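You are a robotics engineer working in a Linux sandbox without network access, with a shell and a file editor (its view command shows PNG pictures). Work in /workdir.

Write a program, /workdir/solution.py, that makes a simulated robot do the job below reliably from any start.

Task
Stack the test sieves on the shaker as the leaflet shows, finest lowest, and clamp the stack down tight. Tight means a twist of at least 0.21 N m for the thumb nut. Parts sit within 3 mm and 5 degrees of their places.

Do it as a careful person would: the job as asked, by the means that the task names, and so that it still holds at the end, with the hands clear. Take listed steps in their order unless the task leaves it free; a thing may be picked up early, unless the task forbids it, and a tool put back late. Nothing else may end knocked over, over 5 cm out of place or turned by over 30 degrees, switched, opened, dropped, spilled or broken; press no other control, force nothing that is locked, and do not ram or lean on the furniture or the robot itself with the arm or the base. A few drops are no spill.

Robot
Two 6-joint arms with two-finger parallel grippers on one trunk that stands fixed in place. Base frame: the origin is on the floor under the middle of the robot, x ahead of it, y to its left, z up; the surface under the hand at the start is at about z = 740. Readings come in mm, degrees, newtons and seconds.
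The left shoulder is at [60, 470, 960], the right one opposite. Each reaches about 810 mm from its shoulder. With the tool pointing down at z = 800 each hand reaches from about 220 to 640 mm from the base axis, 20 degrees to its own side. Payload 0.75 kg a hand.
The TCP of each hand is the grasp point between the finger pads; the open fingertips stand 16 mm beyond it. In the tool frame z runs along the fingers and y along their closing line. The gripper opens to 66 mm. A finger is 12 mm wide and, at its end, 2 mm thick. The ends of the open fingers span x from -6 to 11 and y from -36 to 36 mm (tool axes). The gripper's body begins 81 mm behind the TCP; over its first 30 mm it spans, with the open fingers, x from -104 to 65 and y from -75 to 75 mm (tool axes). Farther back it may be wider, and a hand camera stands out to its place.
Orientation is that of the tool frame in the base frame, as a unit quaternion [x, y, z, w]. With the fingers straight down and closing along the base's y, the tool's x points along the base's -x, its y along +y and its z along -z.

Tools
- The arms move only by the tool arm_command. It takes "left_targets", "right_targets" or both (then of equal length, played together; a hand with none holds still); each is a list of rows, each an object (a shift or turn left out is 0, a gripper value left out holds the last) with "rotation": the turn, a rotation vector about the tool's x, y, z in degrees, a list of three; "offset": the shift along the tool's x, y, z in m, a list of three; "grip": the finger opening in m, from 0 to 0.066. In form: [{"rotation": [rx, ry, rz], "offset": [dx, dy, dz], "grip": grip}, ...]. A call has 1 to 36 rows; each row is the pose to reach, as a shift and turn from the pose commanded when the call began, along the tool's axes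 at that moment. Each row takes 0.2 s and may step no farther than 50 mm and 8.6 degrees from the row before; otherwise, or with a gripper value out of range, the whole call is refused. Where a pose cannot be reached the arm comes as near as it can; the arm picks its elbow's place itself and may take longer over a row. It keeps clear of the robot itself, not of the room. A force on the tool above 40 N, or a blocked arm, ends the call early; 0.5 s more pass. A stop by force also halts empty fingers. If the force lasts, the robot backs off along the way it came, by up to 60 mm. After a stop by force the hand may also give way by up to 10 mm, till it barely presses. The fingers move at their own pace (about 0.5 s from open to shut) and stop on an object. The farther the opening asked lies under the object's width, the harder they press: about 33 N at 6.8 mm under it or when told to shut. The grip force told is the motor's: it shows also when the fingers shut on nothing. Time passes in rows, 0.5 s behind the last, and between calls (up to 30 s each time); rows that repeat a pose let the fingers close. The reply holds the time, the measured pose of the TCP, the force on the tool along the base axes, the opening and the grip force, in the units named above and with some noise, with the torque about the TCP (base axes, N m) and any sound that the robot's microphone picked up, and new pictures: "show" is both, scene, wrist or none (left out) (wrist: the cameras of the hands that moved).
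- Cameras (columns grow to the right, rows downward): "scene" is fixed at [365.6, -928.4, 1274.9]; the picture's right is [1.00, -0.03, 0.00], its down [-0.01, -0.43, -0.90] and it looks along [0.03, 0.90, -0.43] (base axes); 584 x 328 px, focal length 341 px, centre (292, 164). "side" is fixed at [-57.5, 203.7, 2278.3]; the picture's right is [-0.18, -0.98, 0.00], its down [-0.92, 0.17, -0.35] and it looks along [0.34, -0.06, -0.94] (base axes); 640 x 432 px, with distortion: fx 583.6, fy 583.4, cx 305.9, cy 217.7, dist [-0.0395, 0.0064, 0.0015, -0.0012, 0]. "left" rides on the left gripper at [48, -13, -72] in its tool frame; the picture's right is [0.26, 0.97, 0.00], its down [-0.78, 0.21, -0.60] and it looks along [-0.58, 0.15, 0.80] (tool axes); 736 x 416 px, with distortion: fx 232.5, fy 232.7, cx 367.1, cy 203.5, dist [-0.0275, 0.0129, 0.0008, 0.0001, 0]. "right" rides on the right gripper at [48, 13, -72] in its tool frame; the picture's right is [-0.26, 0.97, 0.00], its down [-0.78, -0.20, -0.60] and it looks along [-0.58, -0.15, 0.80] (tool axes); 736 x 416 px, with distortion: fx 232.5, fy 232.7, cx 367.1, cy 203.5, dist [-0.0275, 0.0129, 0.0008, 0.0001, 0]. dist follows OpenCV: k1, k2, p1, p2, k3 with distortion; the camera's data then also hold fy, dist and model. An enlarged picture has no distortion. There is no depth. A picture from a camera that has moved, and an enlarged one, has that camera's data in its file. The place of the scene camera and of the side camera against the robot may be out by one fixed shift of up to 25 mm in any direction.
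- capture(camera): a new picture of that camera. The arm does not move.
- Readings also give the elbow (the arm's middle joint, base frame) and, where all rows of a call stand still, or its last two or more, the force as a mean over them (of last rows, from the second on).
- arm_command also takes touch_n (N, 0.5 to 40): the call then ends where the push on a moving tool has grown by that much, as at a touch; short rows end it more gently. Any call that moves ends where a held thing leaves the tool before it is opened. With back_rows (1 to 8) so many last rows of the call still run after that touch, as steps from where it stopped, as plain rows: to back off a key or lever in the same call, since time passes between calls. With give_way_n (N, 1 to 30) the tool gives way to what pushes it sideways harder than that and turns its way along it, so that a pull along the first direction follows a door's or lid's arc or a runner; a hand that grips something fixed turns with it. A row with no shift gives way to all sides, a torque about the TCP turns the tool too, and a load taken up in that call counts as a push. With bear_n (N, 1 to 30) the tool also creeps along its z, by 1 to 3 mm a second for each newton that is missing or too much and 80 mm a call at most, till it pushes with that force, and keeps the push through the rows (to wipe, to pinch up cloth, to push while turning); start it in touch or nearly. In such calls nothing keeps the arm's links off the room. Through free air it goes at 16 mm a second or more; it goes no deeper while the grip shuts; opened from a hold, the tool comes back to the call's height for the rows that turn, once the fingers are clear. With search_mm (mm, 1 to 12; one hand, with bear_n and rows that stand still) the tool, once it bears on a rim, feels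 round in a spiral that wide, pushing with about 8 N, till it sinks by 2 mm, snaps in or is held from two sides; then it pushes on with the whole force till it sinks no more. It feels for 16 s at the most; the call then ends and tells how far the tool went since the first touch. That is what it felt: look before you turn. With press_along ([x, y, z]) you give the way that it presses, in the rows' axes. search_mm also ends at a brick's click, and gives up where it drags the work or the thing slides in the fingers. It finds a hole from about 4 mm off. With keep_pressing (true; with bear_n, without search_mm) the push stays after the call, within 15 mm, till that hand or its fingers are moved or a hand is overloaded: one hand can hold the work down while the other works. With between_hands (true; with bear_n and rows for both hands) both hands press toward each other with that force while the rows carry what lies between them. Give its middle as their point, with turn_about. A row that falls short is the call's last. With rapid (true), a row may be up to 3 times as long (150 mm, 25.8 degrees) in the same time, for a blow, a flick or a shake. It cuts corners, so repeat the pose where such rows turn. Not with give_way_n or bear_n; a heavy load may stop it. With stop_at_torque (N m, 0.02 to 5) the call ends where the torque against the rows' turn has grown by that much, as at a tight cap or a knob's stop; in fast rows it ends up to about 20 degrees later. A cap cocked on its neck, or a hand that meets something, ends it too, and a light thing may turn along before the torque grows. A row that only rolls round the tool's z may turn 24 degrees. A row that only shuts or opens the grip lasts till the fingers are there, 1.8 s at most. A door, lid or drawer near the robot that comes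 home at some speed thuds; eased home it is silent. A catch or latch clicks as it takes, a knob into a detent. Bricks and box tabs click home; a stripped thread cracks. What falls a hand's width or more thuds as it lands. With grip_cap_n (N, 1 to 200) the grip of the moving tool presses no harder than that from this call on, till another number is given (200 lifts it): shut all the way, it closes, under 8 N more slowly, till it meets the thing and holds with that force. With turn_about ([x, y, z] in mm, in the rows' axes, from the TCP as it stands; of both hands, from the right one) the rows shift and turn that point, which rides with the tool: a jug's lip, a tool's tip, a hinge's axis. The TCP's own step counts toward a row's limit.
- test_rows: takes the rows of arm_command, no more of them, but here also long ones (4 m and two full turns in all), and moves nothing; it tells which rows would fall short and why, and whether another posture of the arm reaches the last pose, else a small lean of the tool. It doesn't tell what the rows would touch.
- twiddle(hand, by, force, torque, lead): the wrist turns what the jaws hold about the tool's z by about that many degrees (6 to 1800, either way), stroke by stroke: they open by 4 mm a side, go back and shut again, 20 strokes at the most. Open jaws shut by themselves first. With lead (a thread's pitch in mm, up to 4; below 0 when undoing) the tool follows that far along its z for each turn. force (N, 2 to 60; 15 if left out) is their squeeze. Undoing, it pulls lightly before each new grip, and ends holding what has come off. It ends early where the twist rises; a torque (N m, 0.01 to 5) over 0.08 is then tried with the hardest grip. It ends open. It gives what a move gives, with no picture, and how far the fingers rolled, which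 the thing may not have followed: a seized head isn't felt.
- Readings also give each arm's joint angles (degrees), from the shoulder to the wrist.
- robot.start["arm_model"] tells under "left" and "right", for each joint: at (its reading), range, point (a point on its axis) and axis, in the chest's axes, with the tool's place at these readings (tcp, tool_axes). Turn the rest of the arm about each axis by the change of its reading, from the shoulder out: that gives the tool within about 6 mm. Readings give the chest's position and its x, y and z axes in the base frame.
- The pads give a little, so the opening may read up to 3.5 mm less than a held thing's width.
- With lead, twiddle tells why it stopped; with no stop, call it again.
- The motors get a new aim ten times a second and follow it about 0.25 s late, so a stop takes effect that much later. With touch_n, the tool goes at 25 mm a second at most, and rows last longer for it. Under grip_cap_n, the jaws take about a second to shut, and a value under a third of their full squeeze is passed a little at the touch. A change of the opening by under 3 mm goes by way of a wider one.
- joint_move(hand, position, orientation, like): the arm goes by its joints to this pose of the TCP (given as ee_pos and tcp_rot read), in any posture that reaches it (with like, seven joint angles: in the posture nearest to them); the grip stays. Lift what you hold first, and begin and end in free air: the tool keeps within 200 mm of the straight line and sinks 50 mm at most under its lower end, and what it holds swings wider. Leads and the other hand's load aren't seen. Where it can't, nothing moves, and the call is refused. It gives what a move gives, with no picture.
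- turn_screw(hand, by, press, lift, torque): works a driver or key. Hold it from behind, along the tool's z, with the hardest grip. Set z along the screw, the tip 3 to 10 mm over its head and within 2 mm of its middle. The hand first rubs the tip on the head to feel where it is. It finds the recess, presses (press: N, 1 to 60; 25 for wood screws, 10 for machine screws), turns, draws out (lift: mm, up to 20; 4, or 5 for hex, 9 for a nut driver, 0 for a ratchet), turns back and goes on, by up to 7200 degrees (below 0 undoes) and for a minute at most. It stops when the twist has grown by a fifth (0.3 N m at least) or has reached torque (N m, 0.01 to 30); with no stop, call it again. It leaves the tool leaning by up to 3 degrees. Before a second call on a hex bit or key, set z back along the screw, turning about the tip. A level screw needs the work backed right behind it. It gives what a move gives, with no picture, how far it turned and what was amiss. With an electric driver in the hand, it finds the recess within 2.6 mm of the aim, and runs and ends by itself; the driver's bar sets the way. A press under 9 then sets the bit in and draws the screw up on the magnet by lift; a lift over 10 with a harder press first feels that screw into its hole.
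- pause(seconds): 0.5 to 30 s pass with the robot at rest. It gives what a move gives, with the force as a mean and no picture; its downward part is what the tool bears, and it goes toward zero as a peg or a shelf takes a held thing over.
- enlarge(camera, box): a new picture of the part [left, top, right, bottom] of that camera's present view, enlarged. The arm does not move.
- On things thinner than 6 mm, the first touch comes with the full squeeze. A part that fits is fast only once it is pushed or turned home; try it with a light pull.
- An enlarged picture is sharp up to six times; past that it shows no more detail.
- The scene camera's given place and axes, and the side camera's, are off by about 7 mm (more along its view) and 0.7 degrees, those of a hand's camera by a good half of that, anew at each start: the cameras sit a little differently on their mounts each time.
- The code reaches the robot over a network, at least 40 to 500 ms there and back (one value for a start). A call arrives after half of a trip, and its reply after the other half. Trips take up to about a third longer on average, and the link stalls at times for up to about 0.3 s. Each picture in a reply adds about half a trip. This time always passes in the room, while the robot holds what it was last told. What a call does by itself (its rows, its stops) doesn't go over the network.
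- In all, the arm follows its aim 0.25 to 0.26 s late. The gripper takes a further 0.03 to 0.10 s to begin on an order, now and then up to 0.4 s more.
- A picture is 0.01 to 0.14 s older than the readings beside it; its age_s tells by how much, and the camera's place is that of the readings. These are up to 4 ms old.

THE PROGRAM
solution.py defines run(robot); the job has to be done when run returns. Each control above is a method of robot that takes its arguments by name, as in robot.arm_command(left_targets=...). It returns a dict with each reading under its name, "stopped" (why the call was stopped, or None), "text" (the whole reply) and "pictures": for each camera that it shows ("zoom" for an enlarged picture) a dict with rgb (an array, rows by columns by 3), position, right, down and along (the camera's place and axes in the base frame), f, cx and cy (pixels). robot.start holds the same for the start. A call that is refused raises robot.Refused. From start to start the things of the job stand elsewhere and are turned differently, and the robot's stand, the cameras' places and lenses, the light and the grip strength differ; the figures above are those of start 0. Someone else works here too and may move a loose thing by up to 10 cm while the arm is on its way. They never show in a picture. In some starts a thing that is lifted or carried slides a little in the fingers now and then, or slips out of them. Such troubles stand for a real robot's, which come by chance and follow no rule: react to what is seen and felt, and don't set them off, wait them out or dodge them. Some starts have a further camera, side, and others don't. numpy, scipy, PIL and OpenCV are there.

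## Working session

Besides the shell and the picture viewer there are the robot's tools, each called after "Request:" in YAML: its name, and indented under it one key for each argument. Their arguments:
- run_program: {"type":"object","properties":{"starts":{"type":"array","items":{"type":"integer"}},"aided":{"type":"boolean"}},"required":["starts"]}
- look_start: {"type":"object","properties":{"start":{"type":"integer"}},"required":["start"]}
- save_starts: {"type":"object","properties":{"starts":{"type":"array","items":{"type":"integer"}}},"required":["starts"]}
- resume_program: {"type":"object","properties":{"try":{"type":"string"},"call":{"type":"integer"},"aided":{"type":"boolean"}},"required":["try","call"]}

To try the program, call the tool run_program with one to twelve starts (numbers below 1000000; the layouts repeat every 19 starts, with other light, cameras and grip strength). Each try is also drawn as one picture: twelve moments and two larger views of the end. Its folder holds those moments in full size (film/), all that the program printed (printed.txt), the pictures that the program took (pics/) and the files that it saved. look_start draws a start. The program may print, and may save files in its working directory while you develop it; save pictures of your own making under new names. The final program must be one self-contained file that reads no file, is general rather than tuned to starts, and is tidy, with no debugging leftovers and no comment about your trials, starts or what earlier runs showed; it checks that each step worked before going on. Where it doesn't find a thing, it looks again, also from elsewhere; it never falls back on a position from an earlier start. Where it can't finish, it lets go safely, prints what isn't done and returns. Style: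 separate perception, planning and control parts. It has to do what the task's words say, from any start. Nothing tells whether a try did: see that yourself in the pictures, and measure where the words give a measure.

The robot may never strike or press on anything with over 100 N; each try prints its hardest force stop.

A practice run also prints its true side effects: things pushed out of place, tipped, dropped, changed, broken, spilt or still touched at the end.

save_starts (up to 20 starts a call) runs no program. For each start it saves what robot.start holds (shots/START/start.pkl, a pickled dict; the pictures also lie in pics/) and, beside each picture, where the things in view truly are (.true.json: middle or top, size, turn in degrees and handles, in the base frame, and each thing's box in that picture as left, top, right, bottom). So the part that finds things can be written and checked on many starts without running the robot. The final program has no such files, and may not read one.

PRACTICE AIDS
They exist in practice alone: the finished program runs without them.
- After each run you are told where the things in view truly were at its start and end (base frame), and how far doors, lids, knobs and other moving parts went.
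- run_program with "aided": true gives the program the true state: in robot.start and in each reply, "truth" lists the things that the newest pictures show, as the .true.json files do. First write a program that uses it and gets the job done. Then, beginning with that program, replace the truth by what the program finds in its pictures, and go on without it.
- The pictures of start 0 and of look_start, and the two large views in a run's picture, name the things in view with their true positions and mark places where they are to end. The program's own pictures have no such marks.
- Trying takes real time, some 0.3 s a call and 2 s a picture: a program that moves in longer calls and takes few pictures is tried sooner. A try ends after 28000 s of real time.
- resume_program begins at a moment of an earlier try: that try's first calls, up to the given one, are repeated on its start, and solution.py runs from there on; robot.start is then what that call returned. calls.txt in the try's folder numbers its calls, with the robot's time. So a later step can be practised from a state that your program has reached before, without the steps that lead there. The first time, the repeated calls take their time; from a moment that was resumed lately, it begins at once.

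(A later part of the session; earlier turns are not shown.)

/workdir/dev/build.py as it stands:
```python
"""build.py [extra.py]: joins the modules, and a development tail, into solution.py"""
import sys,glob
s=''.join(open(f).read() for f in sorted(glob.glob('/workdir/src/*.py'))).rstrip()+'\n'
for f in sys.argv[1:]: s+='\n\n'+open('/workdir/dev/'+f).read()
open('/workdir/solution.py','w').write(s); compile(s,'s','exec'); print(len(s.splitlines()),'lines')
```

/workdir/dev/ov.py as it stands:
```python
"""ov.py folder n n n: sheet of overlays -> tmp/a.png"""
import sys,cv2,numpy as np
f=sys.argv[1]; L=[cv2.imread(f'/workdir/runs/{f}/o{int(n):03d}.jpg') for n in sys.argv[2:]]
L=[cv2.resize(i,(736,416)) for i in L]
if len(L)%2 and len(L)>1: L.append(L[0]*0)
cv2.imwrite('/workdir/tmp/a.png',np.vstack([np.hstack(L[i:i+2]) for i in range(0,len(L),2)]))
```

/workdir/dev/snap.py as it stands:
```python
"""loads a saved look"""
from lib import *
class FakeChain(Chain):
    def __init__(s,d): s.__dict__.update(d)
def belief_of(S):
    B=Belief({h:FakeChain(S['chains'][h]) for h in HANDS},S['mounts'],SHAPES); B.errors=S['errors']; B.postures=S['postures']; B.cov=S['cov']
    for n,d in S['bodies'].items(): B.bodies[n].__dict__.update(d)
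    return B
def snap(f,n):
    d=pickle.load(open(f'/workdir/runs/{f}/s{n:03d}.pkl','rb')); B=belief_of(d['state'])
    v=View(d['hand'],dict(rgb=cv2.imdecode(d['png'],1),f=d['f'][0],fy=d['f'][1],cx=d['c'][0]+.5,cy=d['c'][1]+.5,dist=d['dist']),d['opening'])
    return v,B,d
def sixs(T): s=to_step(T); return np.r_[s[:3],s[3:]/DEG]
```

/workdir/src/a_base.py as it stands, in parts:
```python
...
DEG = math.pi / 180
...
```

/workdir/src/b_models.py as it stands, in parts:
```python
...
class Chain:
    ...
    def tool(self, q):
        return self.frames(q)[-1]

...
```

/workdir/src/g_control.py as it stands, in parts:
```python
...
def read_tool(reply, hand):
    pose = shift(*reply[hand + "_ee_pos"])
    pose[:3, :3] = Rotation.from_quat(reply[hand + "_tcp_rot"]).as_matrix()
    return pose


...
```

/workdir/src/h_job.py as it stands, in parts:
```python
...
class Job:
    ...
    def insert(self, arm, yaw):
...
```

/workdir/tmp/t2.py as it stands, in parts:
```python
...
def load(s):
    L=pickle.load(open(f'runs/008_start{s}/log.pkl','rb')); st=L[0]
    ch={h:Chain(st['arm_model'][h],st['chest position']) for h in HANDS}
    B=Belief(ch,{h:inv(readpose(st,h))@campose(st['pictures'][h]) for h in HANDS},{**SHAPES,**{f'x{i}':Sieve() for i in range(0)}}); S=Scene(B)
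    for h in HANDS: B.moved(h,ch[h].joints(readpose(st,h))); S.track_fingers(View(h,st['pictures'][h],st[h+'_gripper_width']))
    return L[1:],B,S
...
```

Request:
run_program:
  starts: [8,2]

```text
start 8: the program ran to its end; ended at 979 s after 659 calls; force stops 0; side effects: none; picture: runs/021_start8/film.png
truly, at the start (base frame, mm): catch pan middle [411.0, 390.0, 752.0], turned 22.0 degrees; test sieve middle [418.0, -134.0, 752.0], turned 87.0 degrees; test sieve middle [329.0, 213.0, 752.0], turned 1.0 degrees; test sieve middle [584.0, -280.0, 752.0], turned -99.0 degrees; test sieve middle [484.0, 263.0, 752.0], turned 71.0 degrees; test sieve middle [318.0, -268.0, 752.0], turned -178.0 degrees; test sieve middle [337.0, 82.0, 752.0], turned 104.0 degrees; test sieve middle [564.0, -158.0, 752.0], turned -69.0 degrees; sieve cover middle [561.0, 401.0, 753.0], turned 13.0 degrees; clamp yoke middle [395.0, -382.0, 747.0], turned 22.0 degrees; thumb nut middle [362.0, -54.0, 749.0], turned 23.0 degrees; thumb nut middle [308.0, -188.0, 749.0], turned 132.0 degrees
truly, at the end (base frame, mm): catch pan middle [490.0, 39.0, 798.0], turned 130.0 degrees; test sieve middle [490.0, 39.0, 816.0], turned 91.0 degrees; test sieve middle [490.0, 39.0, 834.0], turned 89.0 degrees; test sieve middle [490.0, 40.0, 852.0], turned -90.0 degrees; test sieve middle [490.0, 39.0, 870.0], turned 87.0 degrees; test sieve middle [490.0, 39.0, 887.0], turned -94.0 degrees; test sieve middle [489.0, 39.0, 905.0], turned 87.0 degrees; test sieve middle [490.0, 39.0, 923.0], turned 2.0 degrees; sieve cover middle [491.0, 39.0, 943.0], turned -13.0 degrees; clamp yoke middle [493.0, 39.0, 979.0], turned -93.0 degrees; thumb nut middle [362.0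, -54.0, 749.0], turned 23.0 degrees; thumb nut middle [308.0, -188.0, 749.0], turned 132.0 degrees
    Job(robot).run()
    ~~~~~~~~~~~~~~^^
  File "solution.py", line 1540, in run
    self.stack(self.bodies[name])
    ~~~~~~~~~~^^^^^^^^^^^^^^^^^^^
  File "solution.py", line 1584, in <lambda>
    old = getattr(cls, name); setattr(cls, name, lambda self, *a, **k: f(old, self, *a, **k))
                                                                       ~^^^^^^^^^^^^^^^^^^^^
  File "solution.py", line 1623, in _h
    return old(self, *a, **k)
  File "solution.py", line 1530, in stack
    raise Trouble(f"the {body.name} is not in its place")
<run_path>.Trouble: the yoke is not in its place

start 2: the program ran to its end; ended at 459 s after 291 calls; force stops 0; side effects: none; picture: runs/021_start2/film.png
truly, at the start (base frame, mm): catch pan middle [529.0, 547.0, 752.0], turned -15.0 degrees; test sieve middle [345.0, 2.0, 752.0], turned -102.0 degrees; test sieve middle [447.0, 427.0, 752.0], turned 150.0 degrees; test sieve middle [556.0, -125.0, 752.0], turned -99.0 degrees; test sieve middle [589.0, 408.0, 752.0], turned 153.0 degrees; test sieve middle [352.0, -109.0, 752.0], turned -99.0 degrees; test sieve middle [405.0, 563.0, 752.0], turned 121.0 degrees; test sieve middle [463.0, -1.0, 752.0], turned 2.0 degrees; sieve cover middle [578.0, 681.0, 753.0], turned 101.0 degrees; clamp yoke middle [413.0, -275.0, 747.0], turned 69.0 degrees; thumb nut middle [315.0, 209.0, 749.0], turned 157.0 degrees; thumb nut middle [307.0, 304.0, 749.0], turned 69.0 degrees
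truly, at the end (base frame, mm): catch pan middle [490.0, 189.0, 798.0], turned -106.0 degrees; test sieve middle [490.0, 189.0, 816.0], turned -89.0 degrees; test sieve middle [490.0, 190.0, 834.0], turned 90.0 degrees; test sieve middle [491.0, 190.0, 852.0], turned -97.0 degrees; test sieve middle [490.0, 191.0, 870.0], turned 92.0 degrees; test sieve middle [491.0, 191.0, 887.0], turned -88.0 degrees; test sieve middle [491.0, 191.0, 905.0], turned 86.0 degrees; test sieve middle [491.0, 191.0, 923.0], turned 94.0 degrees; sieve cover middle [491.0, 191.0, 943.0], turned 41.0 degrees; clamp yoke middle [491.0, 190.0, 965.0], turned 90.0 degrees; thumb nut middle [315.0, 209.0, 749.0], turned 157.0 degrees; thumb nut middle [307.0, 304.0, 749.0], turned 69.0 degrees
```

```bash
cd /workdir; for d in runs/021*; do echo $d; grep -E "MOVE|TROUBLE|REFUSED|REPLY|FAIL|rests|END|Error" $d/log.txt | cut -c1-170; done
```

```text
runs/021_start2
[14 31s] MOVE pan  left twist 90 lean 0 spin 270 turn -90 cost 1.3 None 0.0s
[39 69s]  rests True [ 0.64  0.72 -0.75 -0.37  0.15  0.01]
[45 90s] MOVE purple  left twist 90 lean 0 spin 165 turn 15 cost 1.6 None 0.1s
[70 122s]  rests True [ 0.11 -0.06 -0.2   0.2  -0.03 -0.  ]
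[70 122s] MOVE blue label left twist 90 lean 0 spin 239 turn -59 cost 1.3 None 0.0s
[96 157s]  rests True [ 0.41 -0.37 -0.21  0.23 -0.11  0.  ]
[96 157s] MOVE green label right twist 90 lean 14 spin 267 turn 48 cost 3.3 [307.    49.56] 2.5s
[116 191s]  rests True [-0.51  0.13 -0.01  0.   -0.    0.  ]
[116 191s] MOVE green label left twist 90 lean 0 spin 225 turn -45 cost 1.3 None 0.0s
[137 223s]  rests True [-0.9   0.06 -0.22 -0.26  0.09 -0.  ]
[139 230s] MOVE yellow label left twist 90 lean 0 spin 256 turn -61 cost 1.0 None 0.0s
[161 261s]  rests True [ 0.72  0.19 -0.35  0.07 -0.04 -0.  ]
[161 261s] MOVE orange label left twist 90 lean 21 spin 545 turn 10 cost 3.3 None 0.1s
[181 290s]  rests True [-0.77 -0.6   0.03  0.14  0.25 -0.  ]
[181 290s] MOVE red label left twist 90 lean 0 spin 256 turn -31 cost 0.9 None 0.0s
[205 325s]  rests True [ 0.36  0.58  0.11  0.13 -0.03 -0.  ]
[205 325s] MOVE black label left twist 90 lean 14 spin 512 turn 88 cost 2.6 None 0.2s
[231 363s]  rests True [-0.25 -0.22 -0.44 -0.16  0.23 -0.  ]
[231 363s] MOVE cover  left twist 0 lean 8 spin 30 turn -61 cost 1.0 None 0.1s
[251 395s]  rests True [-0.1   0.22 -0.49  1.09 -0.57  0.  ]
[251 395s] MOVE yoke  right twist 0 lean 0 spin 68 turn 22 cost 2.2 [306.46  -1.98] 2.9s
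[269 424s]  rests True [-0.26 -0.13 -0.01 -0.    0.01  0.01]
[269 424s] MOVE yoke  left twist 0 lean 0 spin 270 turn -0 cost 0.6 None 0.0s
[291 458s]  rests True [ 0.11 -0.16 -0.4  -0.14  0.85  0.12]
[291 458s] END cpu 55
runs/021_start8
[14 27s]     track purple FAIL sup 0.62 sh 1.00 sc 0.52 [-10.5   25.81 -10.33   4.09   1.63   1.39]
[18 34s] MOVE pan  left twist -90 lean -10 spin 90 turn 105 cost 2.0 None 0.4s
[54 80s]  rests True [-0.63 -0.27  0.86  0.85  0.78 -0.01]
[54 80s] MOVE purple label right twist 90 lean 0 spin 314 turn -59 cost 4.0 [307.14  -6.37] 3.2s
[74 113s]  rests True [-0.08  0.01 -0.    0.   -0.    0.  ]
[74 113s] MOVE purple label left twist -90 lean -10 spin 495 turn 60 cost 2.0 None 0.0s
[91 137s]     track pan FAIL sup 0.00 sh 0.00 sc -inf [ 0.  0. -0.  0. -0.  0.]
[99 146s]  rests True [ 0.01  0.2   0.19  1.52  0.7  -0.  ]
[103 156s] MOVE blue label left twist -90 lean -10 spin 466 turn 89 cost 1.7 None 0.0s
[116 174s]     track pan FAIL sup 0.69 sh 0.08 sc 0.49 [-0.64  0.36 -0.12 -0.06 -0.03 -0.04]
[116 174s]     track purple FAIL sup 0.62 sh 0.14 sc 0.44 [ 0.24  1.15 -0.08 -0.18  0.1  -0.06]
[119 177s]     track pan FAIL sup 0.00 sh 0.07 sc -inf [ 0. -0.  0.  0.  0. -0.]
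[119 177s]     track purple FAIL sup 0.00 sh 0.07 sc -inf [-0.11 -0.19  0.03  0.04 -0.03 -0.  ]
[125 184s]  rests True [-0.47  0.57  0.32  1.57  0.32 -0.01]
[128 194s] MOVE green label right twist -90 lean 0 spin 171 turn 9 cost 3.6 [306.43  -6.34] 2.1s
[147 219s]  rests True [ 0.07  0.32  0.01  0.   -0.01  0.02]
[147 219s] MOVE green label left twist 90 lean 14 spin 555 turn 1 cost 1.6 None 0.0s
[173 254s]  rests True [ 0.5  -0.5  -0.09  0.18  0.46  0.  ]
[173 254s] MOVE yellow label left twist -90 lean 0 spin 491 turn 19 cost 1.3 None 0.0s
[197 288s]  rests True [ 0.09  0.15 -0.04  0.23 -0.07  0.  ]
[197 288s] MOVE orange label right twist -90 lean 0 spin 137 turn 58 cost 3.4 [306.85  -6.51] 3.1s
[215 317s]  rests True [-0.02  0.43  0.    0.   -0.    0.01]
[215 317s] MOVE orange label left twist -90 lean -10 spin 495 turn 30 cost 1.4 None 0.0s
[229 339s]     track green FAIL sup 0.54 sh 0.08 sc 0.45 [ 0.21  0.12  0.02 -0.    0.05  0.01]
[229 339s]     track yellow FAIL sup 0.00 sh 0.07 sc -inf [-0.53 -0.75 -0.02  0.03 -0.14  0.01]
[232 342s]     track green FAIL sup 0.00 sh 0.07 sc -inf [ 0.  0.  0.  0. -0.  0.]
[232 342s]     track yellow FAIL sup 0.00 sh 0.07 sc -inf [ 0. -0.  0. -0.  0. -0.]
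[236 346s]  rests True [-0.5   0.08 -0.08  0.49 -0.13 -0.  ]
[236 346s] MOVE red label left twist 90 lean 14 spin 210 turn -15 cost 1.4 None 0.0s
[258 375s]  rests True [-0.71 -0.13 -0.07 -0.24 -0.31  0.  ]
[263 388s] MOVE black  right twist -90 lean 7 spin 180 turn -15 cost 3.3 [306.3    9.91] 3.1s
[280 411s]  rests True [-0.44 -0.74  0.01 -0.    0.    0.02]
[282 414s] MOVE black label left twist 90 lean 14 spin 472 turn 84 cost 1.5 None 0.0s
[306 449s]  rests True [ 0.15  0.31 -0.    0.11  0.34 -0.  ]
[306 449s] MOVE cover  left twist 0 lean 16 spin 345 turn -30 cost 2.0 None 0.2s
[330 482s]  rests True [ 0.27 -0.11 -0.11 -0.03 -0.21 -0.  ]
[330 482s] MOVE yoke  right twist 0 lean -46 spin 382 turn -112 cost 5.8 None 0.0s
[342 504s]     track shaker FAIL sup 0.00 sh 0.00 sc -inf [-0.  0.  0.  0.  0. -0.]
[342 504s]     track black FAIL sup 0.00 sh 0.00 sc -inf [0. 0. 0. 0. 0. 0.]
[342 504s]     track cover FAIL sup 0.00 sh 0.00 sc -inf [-0.  0. -0.  0. -0.  0.]
[342 504s] REFUSED it found no way there; nothing moved
[343 506s] REFUSED it found no way there; nothing moved
[345 507s]     track black FAIL sup 0.00 sh 0.00 sc -inf [-0. -0.  0. -0.  0. -0.]
[345 507s]     track cover FAIL sup 0.00 sh 0.04 sc -inf [ 0. -0.  0. -0. -0. -0.]
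[345 507s] REFUSED it found no way there; nothing moved
[346 509s] REFUSED it found no way there; nothing moved
[347 510s] REFUSED it found no way there; nothing moved
[348 511s] REFUSED it found no way there; nothing moved
[349 512s] REFUSED it found no way there; nothing moved
[350 513s] REFUSED it found no way there; nothing moved
[351 515s] REFUSED it found no way there; nothing moved
[352 516s] REFUSED it found no way there; nothing moved
[354 517s]     track shaker FAIL sup 0.00 sh 0.01 sc -inf [ 0.  0.  0. -0.  0. -0.]
[354 517s]     track black FAIL sup 0.00 sh 0.01 sc -inf [ 0.  0.  0. -0. -0. -0.]
[354 517s]     track cover FAIL sup 0.00 sh 0.04 sc -inf [-0.  0.  0.  0. -0. -0.]
[354 517s] REFUSED it found no way there; nothing moved
[355 519s] REFUSED it found no way there; nothing moved
[356 520s] REFUSED it found no way there; nothing moved
[357 521s] REFUSED it found no way there; nothing moved
[358 522s] REFUSED it found no way there; nothing moved
[359 524s] REFUSED it found no way there; nothing moved
[360 525s] REFUSED it found no way there; nothing moved
[361 526s] REFUSED it found no way there; nothing moved
[362 527s] REFUSED it found no way there; nothing moved
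[363 528s] REFUSED it found no way there; nothing moved
[365 530s]     track shaker FAIL sup 0.00 sh 0.00 sc -inf [ 0.  0.  0.  0. -0.  0.]
[365 530s]     track black FAIL sup 0.00 sh 0.00 sc -inf [-0. -0.  0.  0.  0.  0.]
[365 530s]     track cover FAIL sup 0.00 sh 0.01 sc -inf [ 0. -0.  0. -0. -0.  0.]
[365 530s] REFUSED it found no way there; nothing moved
[366 532s] REFUSED it found no way there; nothing moved
[367 533s] REFUSED it found no way there; nothing moved
[368 534s] REFUSED it found no way there; nothing moved
[369 536s] REFUSED it found no way there; nothing moved
[370 537s] REFUSED it found no way there; nothing moved
[371 538s] REFUSED it found no way there; nothing moved
[372 539s] REFUSED it found no way there; nothing moved
[373 540s] REFUSED it found no way there; nothing moved
[374 542s] REFUSED it found no way there; nothing moved
[376 543s]     track shaker FAIL sup 0.00 sh 0.00 sc -inf [ 0. -0.  0. -0. -0.  0.]
[376 543s]     track black FAIL sup 0.00 sh 0.00 sc -inf [ 0.  0.  0. -0.  0. -0.]
[376 543s]     track cover FAIL sup 0.00 sh 0.00 sc -inf [ 0.  0.  0.  0. -0. -0.]
[376 543s] REFUSED it found no way there; nothing moved
[377 545s] REFUSED it found no way there; nothing moved
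[378 546s] REFUSED it found no way there; nothing moved
[379 547s] REFUSED it found no way there; nothing moved
[380 548s] REFUSED it found no way there; nothing moved
[381 550s] REFUSED it found no way there; nothing moved
[382 551s] REFUSED it found no way there; nothing moved
[383 552s] REFUSED it found no way there; nothing moved
[384 553s] REFUSED it found no way there; nothing moved
[385 554s] REFUSED it found no way there; nothing moved
[386 556s] REFUSED it found no way there; nothing moved
[390 559s]     track yoke FAIL sup 0.53 sh 0.88 sc 0.41 [ 1.57  0.92  1.7  -0.07 -1.84  0.66]
[390 559s]  rests False [ 0.  0.  0. -0. -0. -0.]
[390 559s] TROUBLE the yoke does not sit in its place
[390 559s] MOVE yoke  left twist 0 lean 30 spin 270 turn 0 cost 3.0 None 0.0s
[393 570s]     track yoke FAIL sup 0.50 sh 0.61 sc 0.30 [ 0.06  2.55  1.82  0.17 -0.93 -2.59]
[394 570s] TROUBLE the yoke is not where it was
[422 622s] TROUBLE a pose is out of reach
[450 674s] TROUBLE a pose is out of reach
[454 680s]     track shaker FAIL sup 0.98 sh 0.17 sc 0.84 [-0.64 -0.26 -0.33 -0.05  0.09  0.02]
[478 725s] TROUBLE a pose is out of reach
[482 731s]     track shaker FAIL sup 0.98 sh 0.17 sc 0.82 [-1.09 -0.37 -0.62 -0.02  0.15 -0.05]
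[506 775s] TROUBLE a pose is out of reach
[510 782s]     track shaker FAIL sup 1.00 sh 0.17 sc 0.85 [-1.04 -0.36 -0.61 -0.01  0.14 -0.06]
[534 826s] TROUBLE a pose is out of reach
[538 832s]     track shaker FAIL sup 0.98 sh 0.17 sc 0.82 [-0.94 -0.55 -0.54 -0.05  0.13 -0.04]
[562 876s] TROUBLE a pose is out of reach
[590 927s] TROUBLE a pose is out of reach
[618 979s] TROUBLE a pose is out of reach
[618 979s] END cpu 173
```

```bash
cd /workdir; grep -nE "^\[(33[0-9]|34[0-5]|38[6-9]|390) " runs/021_start8/log.txt | cut -c1-170 | head -50; python - <<'E'
import pickle,numpy as np
M=pickle.load(open('/workdir/runs/021_start8/moves.pkl','rb'))
for c,n,k,r in M:
    if 336<=c<=343: print(c,n,r['right_joint angles'],r['right_ee_pos'])
print([r['text'] for c,n,k,r in M if c==343][0])
E
```

```text
415:[330 482s]   look 89 left [159.   0. 601. 250.]
416:[330 482s]     track cover OK sup 0.87 sh 0.99 sc 0.60 [ 0.43 -0.17 -0.14 -0.03 -0.22 -0.  ]
417:[330 482s]  rests True [ 0.27 -0.11 -0.11 -0.03 -0.21 -0.  ]
418:[330 482s]  stack yoke
419:[330 482s] MOVE yoke  right twist 0 lean -46 spin 382 turn -112 cost 5.8 None 0.0s
420:[330 482s]  pick yoke right
421:[330 482s]  park left
422:[333 491s]   look 90 right None
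423:[333 491s]     track yoke OK sup 0.98 sh 1.00 sc 0.77 [-0.11 -0.63 -0.33 -0.04  0.05 -0.17]
424:[335 493s]   dock [  0.71   0.04 -27.49   0.04   0.12  -0.47] -> [-0.22 -0.53  0.35  0.02 -0.25  0.28]
425:[336 493s]   look 91 right None
426:[336 493s]     track yoke OK sup 0.97 sh 0.86 sc 0.73 [ 0.18 -0.09  0.01 -0.   -0.11  0.02]
427:[337 494s]   sink 15.6 [ 2.01  0.55 -1.11 -0.13 -0.21  0.1 ] F [-4.   -0.6   2.5  -0.03  0.1  -0.06] w 43.8
428:[340 497s]   look 92 right None
429:[340 497s]     track yoke OK sup 1.00 sh 0.31 sc 0.89 [-0.01  0.55 -0.12  0.05 -0.14 -0.03]
430:[340 497s]  insert right 
431:[342 504s]   look 93 right None
432:[342 504s]     track yoke OK sup 1.00 sh 0.31 sc 0.88 [-0.   -0.   -0.04  0.02 -0.01  0.03]
433:[342 504s]     track shaker FAIL sup 0.00 sh 0.00 sc -inf [-0.  0.  0.  0.  0. -0.]
434:[342 504s]     track black FAIL sup 0.00 sh 0.00 sc -inf [0. 0. 0. 0. 0. 0.]
435:[342 504s]     track cover FAIL sup 0.00 sh 0.00 sc -inf [-0.  0. -0.  0. -0.  0.]
436:[342 504s] REFUSED it found no way there; nothing moved
437:[343 506s] REFUSED it found no way there; nothing moved
438:[344 507s]   dock [ -1.63   1.2  -10.35   0.79   0.06  -0.33] -> [ 3.59 -0.42  2.7  -0.07 -0.16  0.17]
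439:[345 507s]   look 94 right None
440:[345 507s]     track yoke OK sup 1.00 sh 0.31 sc 0.88 [-0.    0.05  0.08 -0.05 -0.11  0.04]
441:[345 507s]     track shaker OK sup 1.00 sh 0.06 sc 0.88 [ 0.48  0.   -0.08  0.02  0.18 -0.35]
442:[345 507s]     track black FAIL sup 0.00 sh 0.00 sc -inf [-0. -0.  0. -0.  0. -0.]
443:[345 507s]     track cover FAIL sup 0.00 sh 0.04 sc -inf [ 0. -0.  0. -0. -0. -0.]
444:[345 507s] REFUSED it found no way there; nothing moved
515:[386 556s]   dock [ 0.3   0.79  1.58 -0.2  -0.04  0.28] -> [-0.37 -1.21  1.   -0.05 -0.05  0.18]
516:[386 556s] REFUSED it found no way there; nothing moved
517:[387 557s]   sink 30.0 [ -4.21   0.1  -28.31  -2.32   0.6    0.89] F [ 2.6  -1.9  17.8  -0.2   0.33 -0.06] w 23.5
518:[387 557s]  release yoke [-0.51  4.44 26.3   0.56  2.37 -1.07]
519:[390 559s]   look 98 right None
520:[390 559s]     track yoke FAIL sup 0.53 sh 0.88 sc 0.41 [ 1.57  0.92  1.7  -0.07 -1.84  0.66]
521:[390 559s]  rests False [ 0.  0.  0. -0. -0. -0.]
522:[390 559s] TROUBLE the yoke does not sit in its place
523:[390 559s] MOVE yoke  left twist 0 lean 30 spin 270 turn 0 cost 3.0 None 0.0s
524:[390 559s]  pick yoke left
525:[390 559s]  park right
337 joint_move [18.7, 53.9, 0.0, 77.4, -8.2, 96.0, -3.5] [407.6, -382.7, 756.6]
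338 arm_command [18.7, 54.1, 0.0, 77.3, -8.2, 96.2, -3.6] [407.2, -382.6, 756.1]
339 arm_command [18.7, 51.3, 0.0, 77.5, -8.3, 97.8, -3.6] [411.5, -381.5, 777.7]
341 arm_command [41.5, 50.4, 0.0, 31.2, 31.0, 70.7, 125.8] [486.1, 36.8, 999.6]
343 arm_command [42.2, 47.9, 0.0, 35.0, 32.0, 68.6, 125.3] [477.1, 40.9, 1006.0]
time: 505.8
left_ee_pos: [318.5, 426.1, 1080.8]
left_tcp_rot: [-0.002, 1.0, -0.001, 0.003]
left_wrist_force: [1.8, -1.3, 1.3]
left_ft_torque: [-0.05, -0.01, -0.1]
left_gripper_width: 44.0
left_grasp_force: 0.1
left_joint angles: [9.6, -18.5, 0.0, 105.2, 0.0, 93.0, 9.8]
left_elbow: [22.1, 477.1, 1262.2]
right_ee_pos: [477.1, 40.9, 1006.0]
right_tcp_rot: [0.644, 0.674, 0.265, -0.246]
right_wrist_force: [17.3, 16.6, 1.1]
right_ft_torque: [-0.15, 0.09, -0.04]
right_gripper_width: 23.2
right_grasp_force: 31.2
right_joint angles: [42.2, 47.9, 0.0, 35.0, 32.0, 68.6, 125.3]
right_elbow: [255.5, -293.2, 1118.4]
right joints allow a turn about the tool's z of: [50.0, -300.0]
chest position: [-0.0, -0.2, 960.0]
chest axes: [[1.0, 0.0, 0.0], [0.0, 1.0, 0.0], [0.0, 0.0, 1.0]]
```

```bash
cd /workdir; python dev/ov.py 021_start8 93 94 97 98; sed -n 338,348p runs/021_start8/calls.txt | cut -c1-250
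```

```text
338 495.4 s arm_command
339 496.7 s arm_command
340 497.0 s capture
341 503.9 s arm_command
342 504.1 s capture
343 505.8 s arm_command
344 507.1 s arm_command
345 507.3 s capture
346 508.8 s arm_command
347 509.9 s arm_command
348 511.1 s arm_command
```

View /workdir/tmp/a.png

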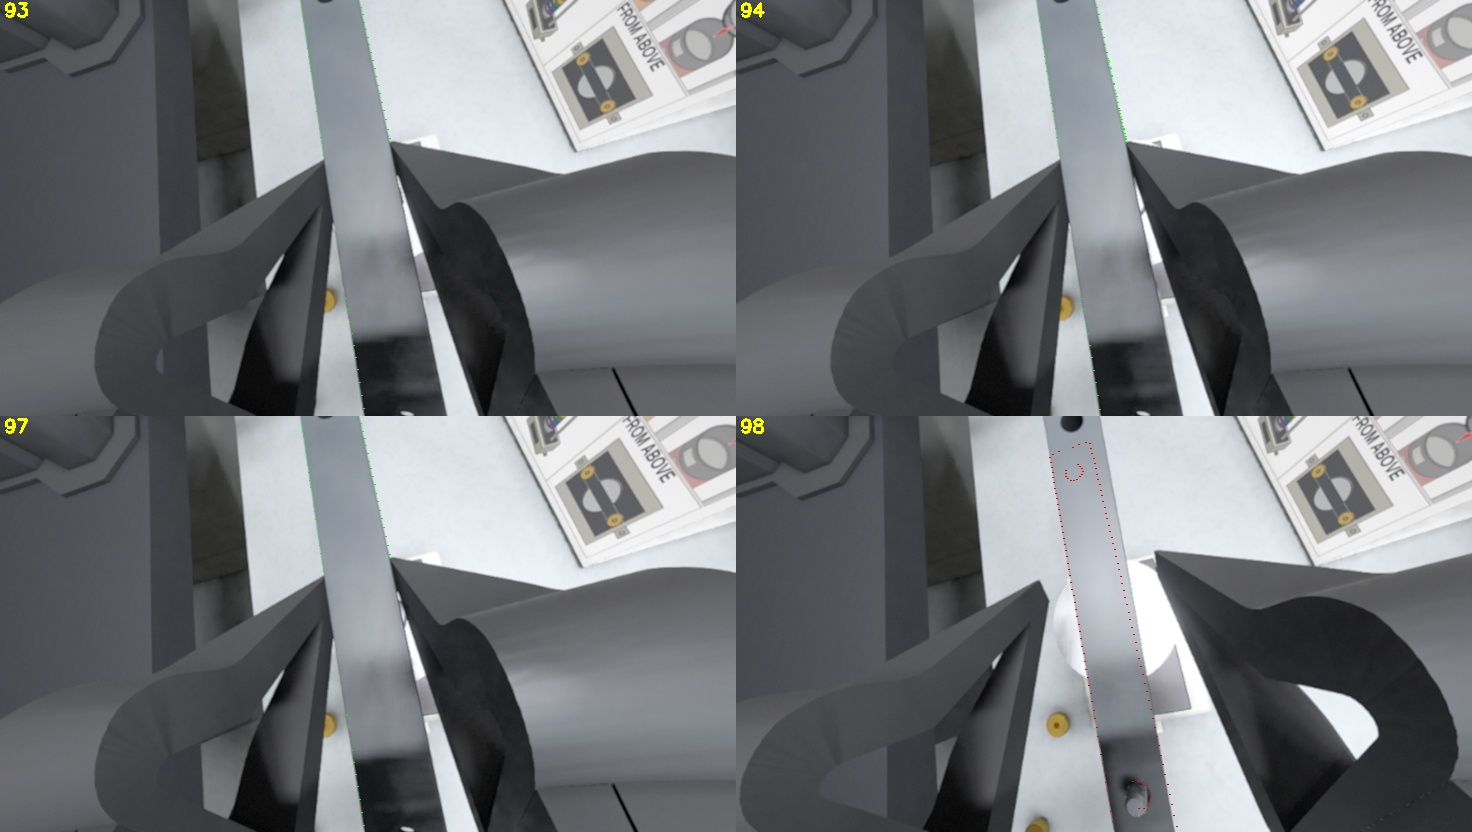

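```bash
cd /workdir; cat > dev/x5.py <<'E'
def main(robot):
    r = robot.start
    def jm(r, dz, tag, like=True):
        T = read_tool(r, 'right'); k = dict(like=r['right_joint angles']) if like else {}
        try:
            r2 = robot.joint_move(hand='right', position=(T[:3, 3] + (0, 0, dz)).tolist(), orientation=list(r['right_tcp_rot']), **k); print(tag, dz, 'ok', r2['right_ee_pos']); return r2
        except robot.Refused as e: print(tag, dz, 'refused', e); return r
    def rows(r, d, rot=(0, 0, 0), n=4):
        R = read_tool(r, 'right')[:3, :3].T
        return robot.arm_command(right_targets=[dict(offset=(R @ d * (i + 1) / n / 1000).tolist(), rotation=(R @ np.array(rot) * (i + 1) / n).tolist()) for i in range(n)])
    r = jm(r, 8, 'here'); r = jm(r, 8, 'nolike', False)
    for k in range(3):
        r = rows(r, np.array([0, -10, 12.])); r = jm(r, 8, 'up%d' % k)
    r = rows(r, np.array([-80, -60, 0.])); r = jm(r, 8, 'away')
    for k in range(3):
        r = rows(r, np.array([0, 0, 0.]), (-10, 0, 0)); r = jm(r, 8, 'turn%d' % k); print(r['right_joint angles'])
E
python dev/build.py spy.py x5.py; python - <<'E'
import sys; sys.path.insert(0,'/workdir/dev')
from snap import *
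B=belief_of(pickle.load(open('/workdir/runs/021_start8/mark_end.pkl','rb'))); print(B.chains['left'].__dict__)
E
```

```text
1662 lines
{'shoulder': array([ 60. , 469.8, 960. ]), 'upper': 305.83690097828287, 'fore': 300.0161495653192, 'hand': 199.74638920391027}
```

Request:
resume_program:
  try: "021_start8"
  call: 341

```text
start 8: the program ran to its end; ended at 523 s after 16 calls; force stops 0; side effects: sieve yoke is still touched; picture: runs/022_start8/film.png
truly, at the start (base frame, mm): catch pan middle [411.0, 390.0, 752.0], turned 22.0 degrees; test sieve middle [418.0, -134.0, 752.0], turned 87.0 degrees; test sieve middle [329.0, 213.0, 752.0], turned 1.0 degrees; test sieve middle [584.0, -280.0, 752.0], turned -99.0 degrees; test sieve middle [484.0, 263.0, 752.0], turned 71.0 degrees; test sieve middle [318.0, -268.0, 752.0], turned -178.0 degrees; test sieve middle [337.0, 82.0, 752.0], turned 104.0 degrees; test sieve middle [564.0, -158.0, 752.0], turned -69.0 degrees; sieve cover middle [561.0, 401.0, 753.0], turned 13.0 degrees; clamp yoke middle [395.0, -382.0, 747.0], turned 22.0 degrees; thumb nut middle [362.0, -54.0, 749.0], turned 23.0 degrees; thumb nut middle [308.0, -188.0, 749.0], turned 132.0 degrees
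truly, at the end (base frame, mm): catch pan middle [490.0, 39.0, 798.0], turned 130.0 degrees; test sieve middle [490.0, 39.0, 816.0], turned 91.0 degrees; test sieve middle [490.0, 39.0, 834.0], turned 89.0 degrees; test sieve middle [490.0, 40.0, 852.0], turned -90.0 degrees; test sieve middle [490.0, 39.0, 870.0], turned 87.0 degrees; test sieve middle [490.0, 39.0, 887.0], turned -94.0 degrees; test sieve middle [489.0, 39.0, 905.0], turned 87.0 degrees; test sieve middle [490.0, 39.0, 923.0], turned 2.0 degrees; sieve cover middle [491.0, 39.0, 943.0], turned -13.0 degrees; clamp yoke middle [391.0, -59.0, 947.0], turned -82.0 degrees; thumb nut middle [362.0, -54.0, 749.0], turned 23.0 degrees; thumb nut middle [308.0, -188.0, 749.0], turned 132.0 degrees
here 8 ok [484.4, 35.1, 989.1]
nolike 8 ok [484.3, 34.7, 987.5]
up0 8 ok [481.5, 28.4, 986.5]
up1 8 ok [479.9, 23.1, 987.1]
up2 8 ok [477.4, 18.2, 987.5]
away 8 ok [396.4, -47.6, 966.9]
turn0 8 ok [396.7, -50.6, 963.4]
[43.4, 29.9, 0.0, 68.6, 22.6, 72.0, 128.3]
turn1 8 ok [395.9, -56.1, 958.3]
[45.8, 35.4, 0.0, 58.1, 13.9, 83.9, 135.6]
turn2 8 ok [395.0, -61.0, 952.4]
[48.1, 43.5, 0.0, 44.1, 7.0, 98.5, 140.6]
```

```bash
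cd /workdir; python - <<'E'
import sys; sys.path.insert(0,'/workdir/dev')
from snap import *
for n in (93,94,95,96,97):
    v,B,d=snap('021_start8',n); a=d['state']['arms']['right']; C=B.chains['right']
    print(n,'q',a['q']/DEG,'plan',a['plan']/DEG,'aim',a['aim']/DEG,C.tool(a['q'])[:3,3],C.tool(a['plan'])[:3,3],C.tool(a['aim'])[:3,3])
S=pickle.load(open('/workdir/runs/021_start8/start.pkl','rb')); print(S['arm_model']['right']['range'])
for n in range(70,80):
  try:
    v,B,d=snap('021_start2',n); a=d['state']['arms']['left']; C=B.chains['left']
    print(n,a['load'],'q',a['q']/DEG,C.tool(a['q'])[:3,3]-C.tool(a['plan'])[:3,3])
  except Exception as e: break
E
```

```text
93 q [ -41.49   61.87   19.36  -30.86   70.92 -125.83] plan [ -41.6    60.81   20.9   -31.46   69.86 -125.7 ] aim [ -41.85   60.33   19.69  -31.26   69.94 -126.03] [486.89  36.56 999.73] [ 484.86   37.88 1004.09] [ 484.08   40.33 1017.25]
94 q [ -41.78   59.1    27.66  -32.85   65.6  -122.57] plan [ -41.68   59.13   26.44  -33.01   66.12 -123.26] aim [ -41.43   58.66   26.33  -33.21   65.9  -122.93] [481.22  38.44 986.15] [482.4   39.07 993.64] [ 484.8    37.87 1000.42]
95 q [ -41.43   60.2    26.12  -32.59   66.25 -123.02] plan [ -41.46   60.01   25.03  -32.96   66.67 -123.44] aim [ -41.21   59.54   24.92  -33.16   66.45 -123.11] [485.89  37.09 982.72] [485.47  38.9  992.33] [487.87  37.69 999.15]
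96 q [ -41.72   60.24   25.62  -32.35   66.2  -123.52] plan [ -41.67   60.61   23.62  -32.65   67.18 -124.15] aim [ -41.42   60.14   23.52  -32.85   66.96 -123.82] [484.82  39.54 985.22] [485.27  41.19 993.74] [ 487.66   39.97 1000.6 ]
97 q [ -41.72   59.59   26.28  -32.45   65.92 -123.34] plan [ -41.8    60.16   24.08  -32.59   67.1  -124.26] aim [ -41.55   59.69   23.97  -32.79   66.88 -123.93] [484.07  38.99 988.84] [483.56  41.37 995.84] [ 485.92   40.15 1002.68]
[[-175.0, 175.0], [-104.0, 70.0], [0.0, 0.0], [2.0, 178.0], [-175.0, 175.0], [-105.0, 126.0], [-175.0, 175.0]]
70 None q [ 9.94 -7.46 94.24 -3.72 93.19  6.98] [ 0.04 -0.51 -0.22]
71 None q [ 9.94 -7.46 94.24 -3.72 93.19  6.98] [ 0.04 -0.51 -0.22]
72 None q [ 9.94 -7.46 94.24 -3.72 93.19  6.98] [ 0.04 -0.51 -0.22]
73 None q [ 9.94 -7.46 94.24 -3.72 93.19  6.98] [ 0.04 -0.51 -0.22]
74 None q [ 63.44  58.22  54.88  -4.14  67.33 -30.13] [1.89 0.45 0.18]
75 None q [ 63.55  60.91  55.69  -3.29  63.37 -29.8 ] [ 0.19 -0.62 -0.43]
76 yoke q [ 63.58  60.4   55.8   -3.37  64.36 -29.7 ] [-0.87  1.63 -1.31]
77 yoke q [ 34.71  46.23  34.6   -4.18  99.2  -58.63] [ 0.76  2.34 -1.74]
78 yoke q [ 34.87  46.31  37.31  -3.48  96.45 -58.57] [ 0.53 -0.53 -3.96]
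79 yoke q [ 34.79  44.84  39.67  -3.96  94.55 -58.58] [ 0.77 -0.43 -3.64]
```

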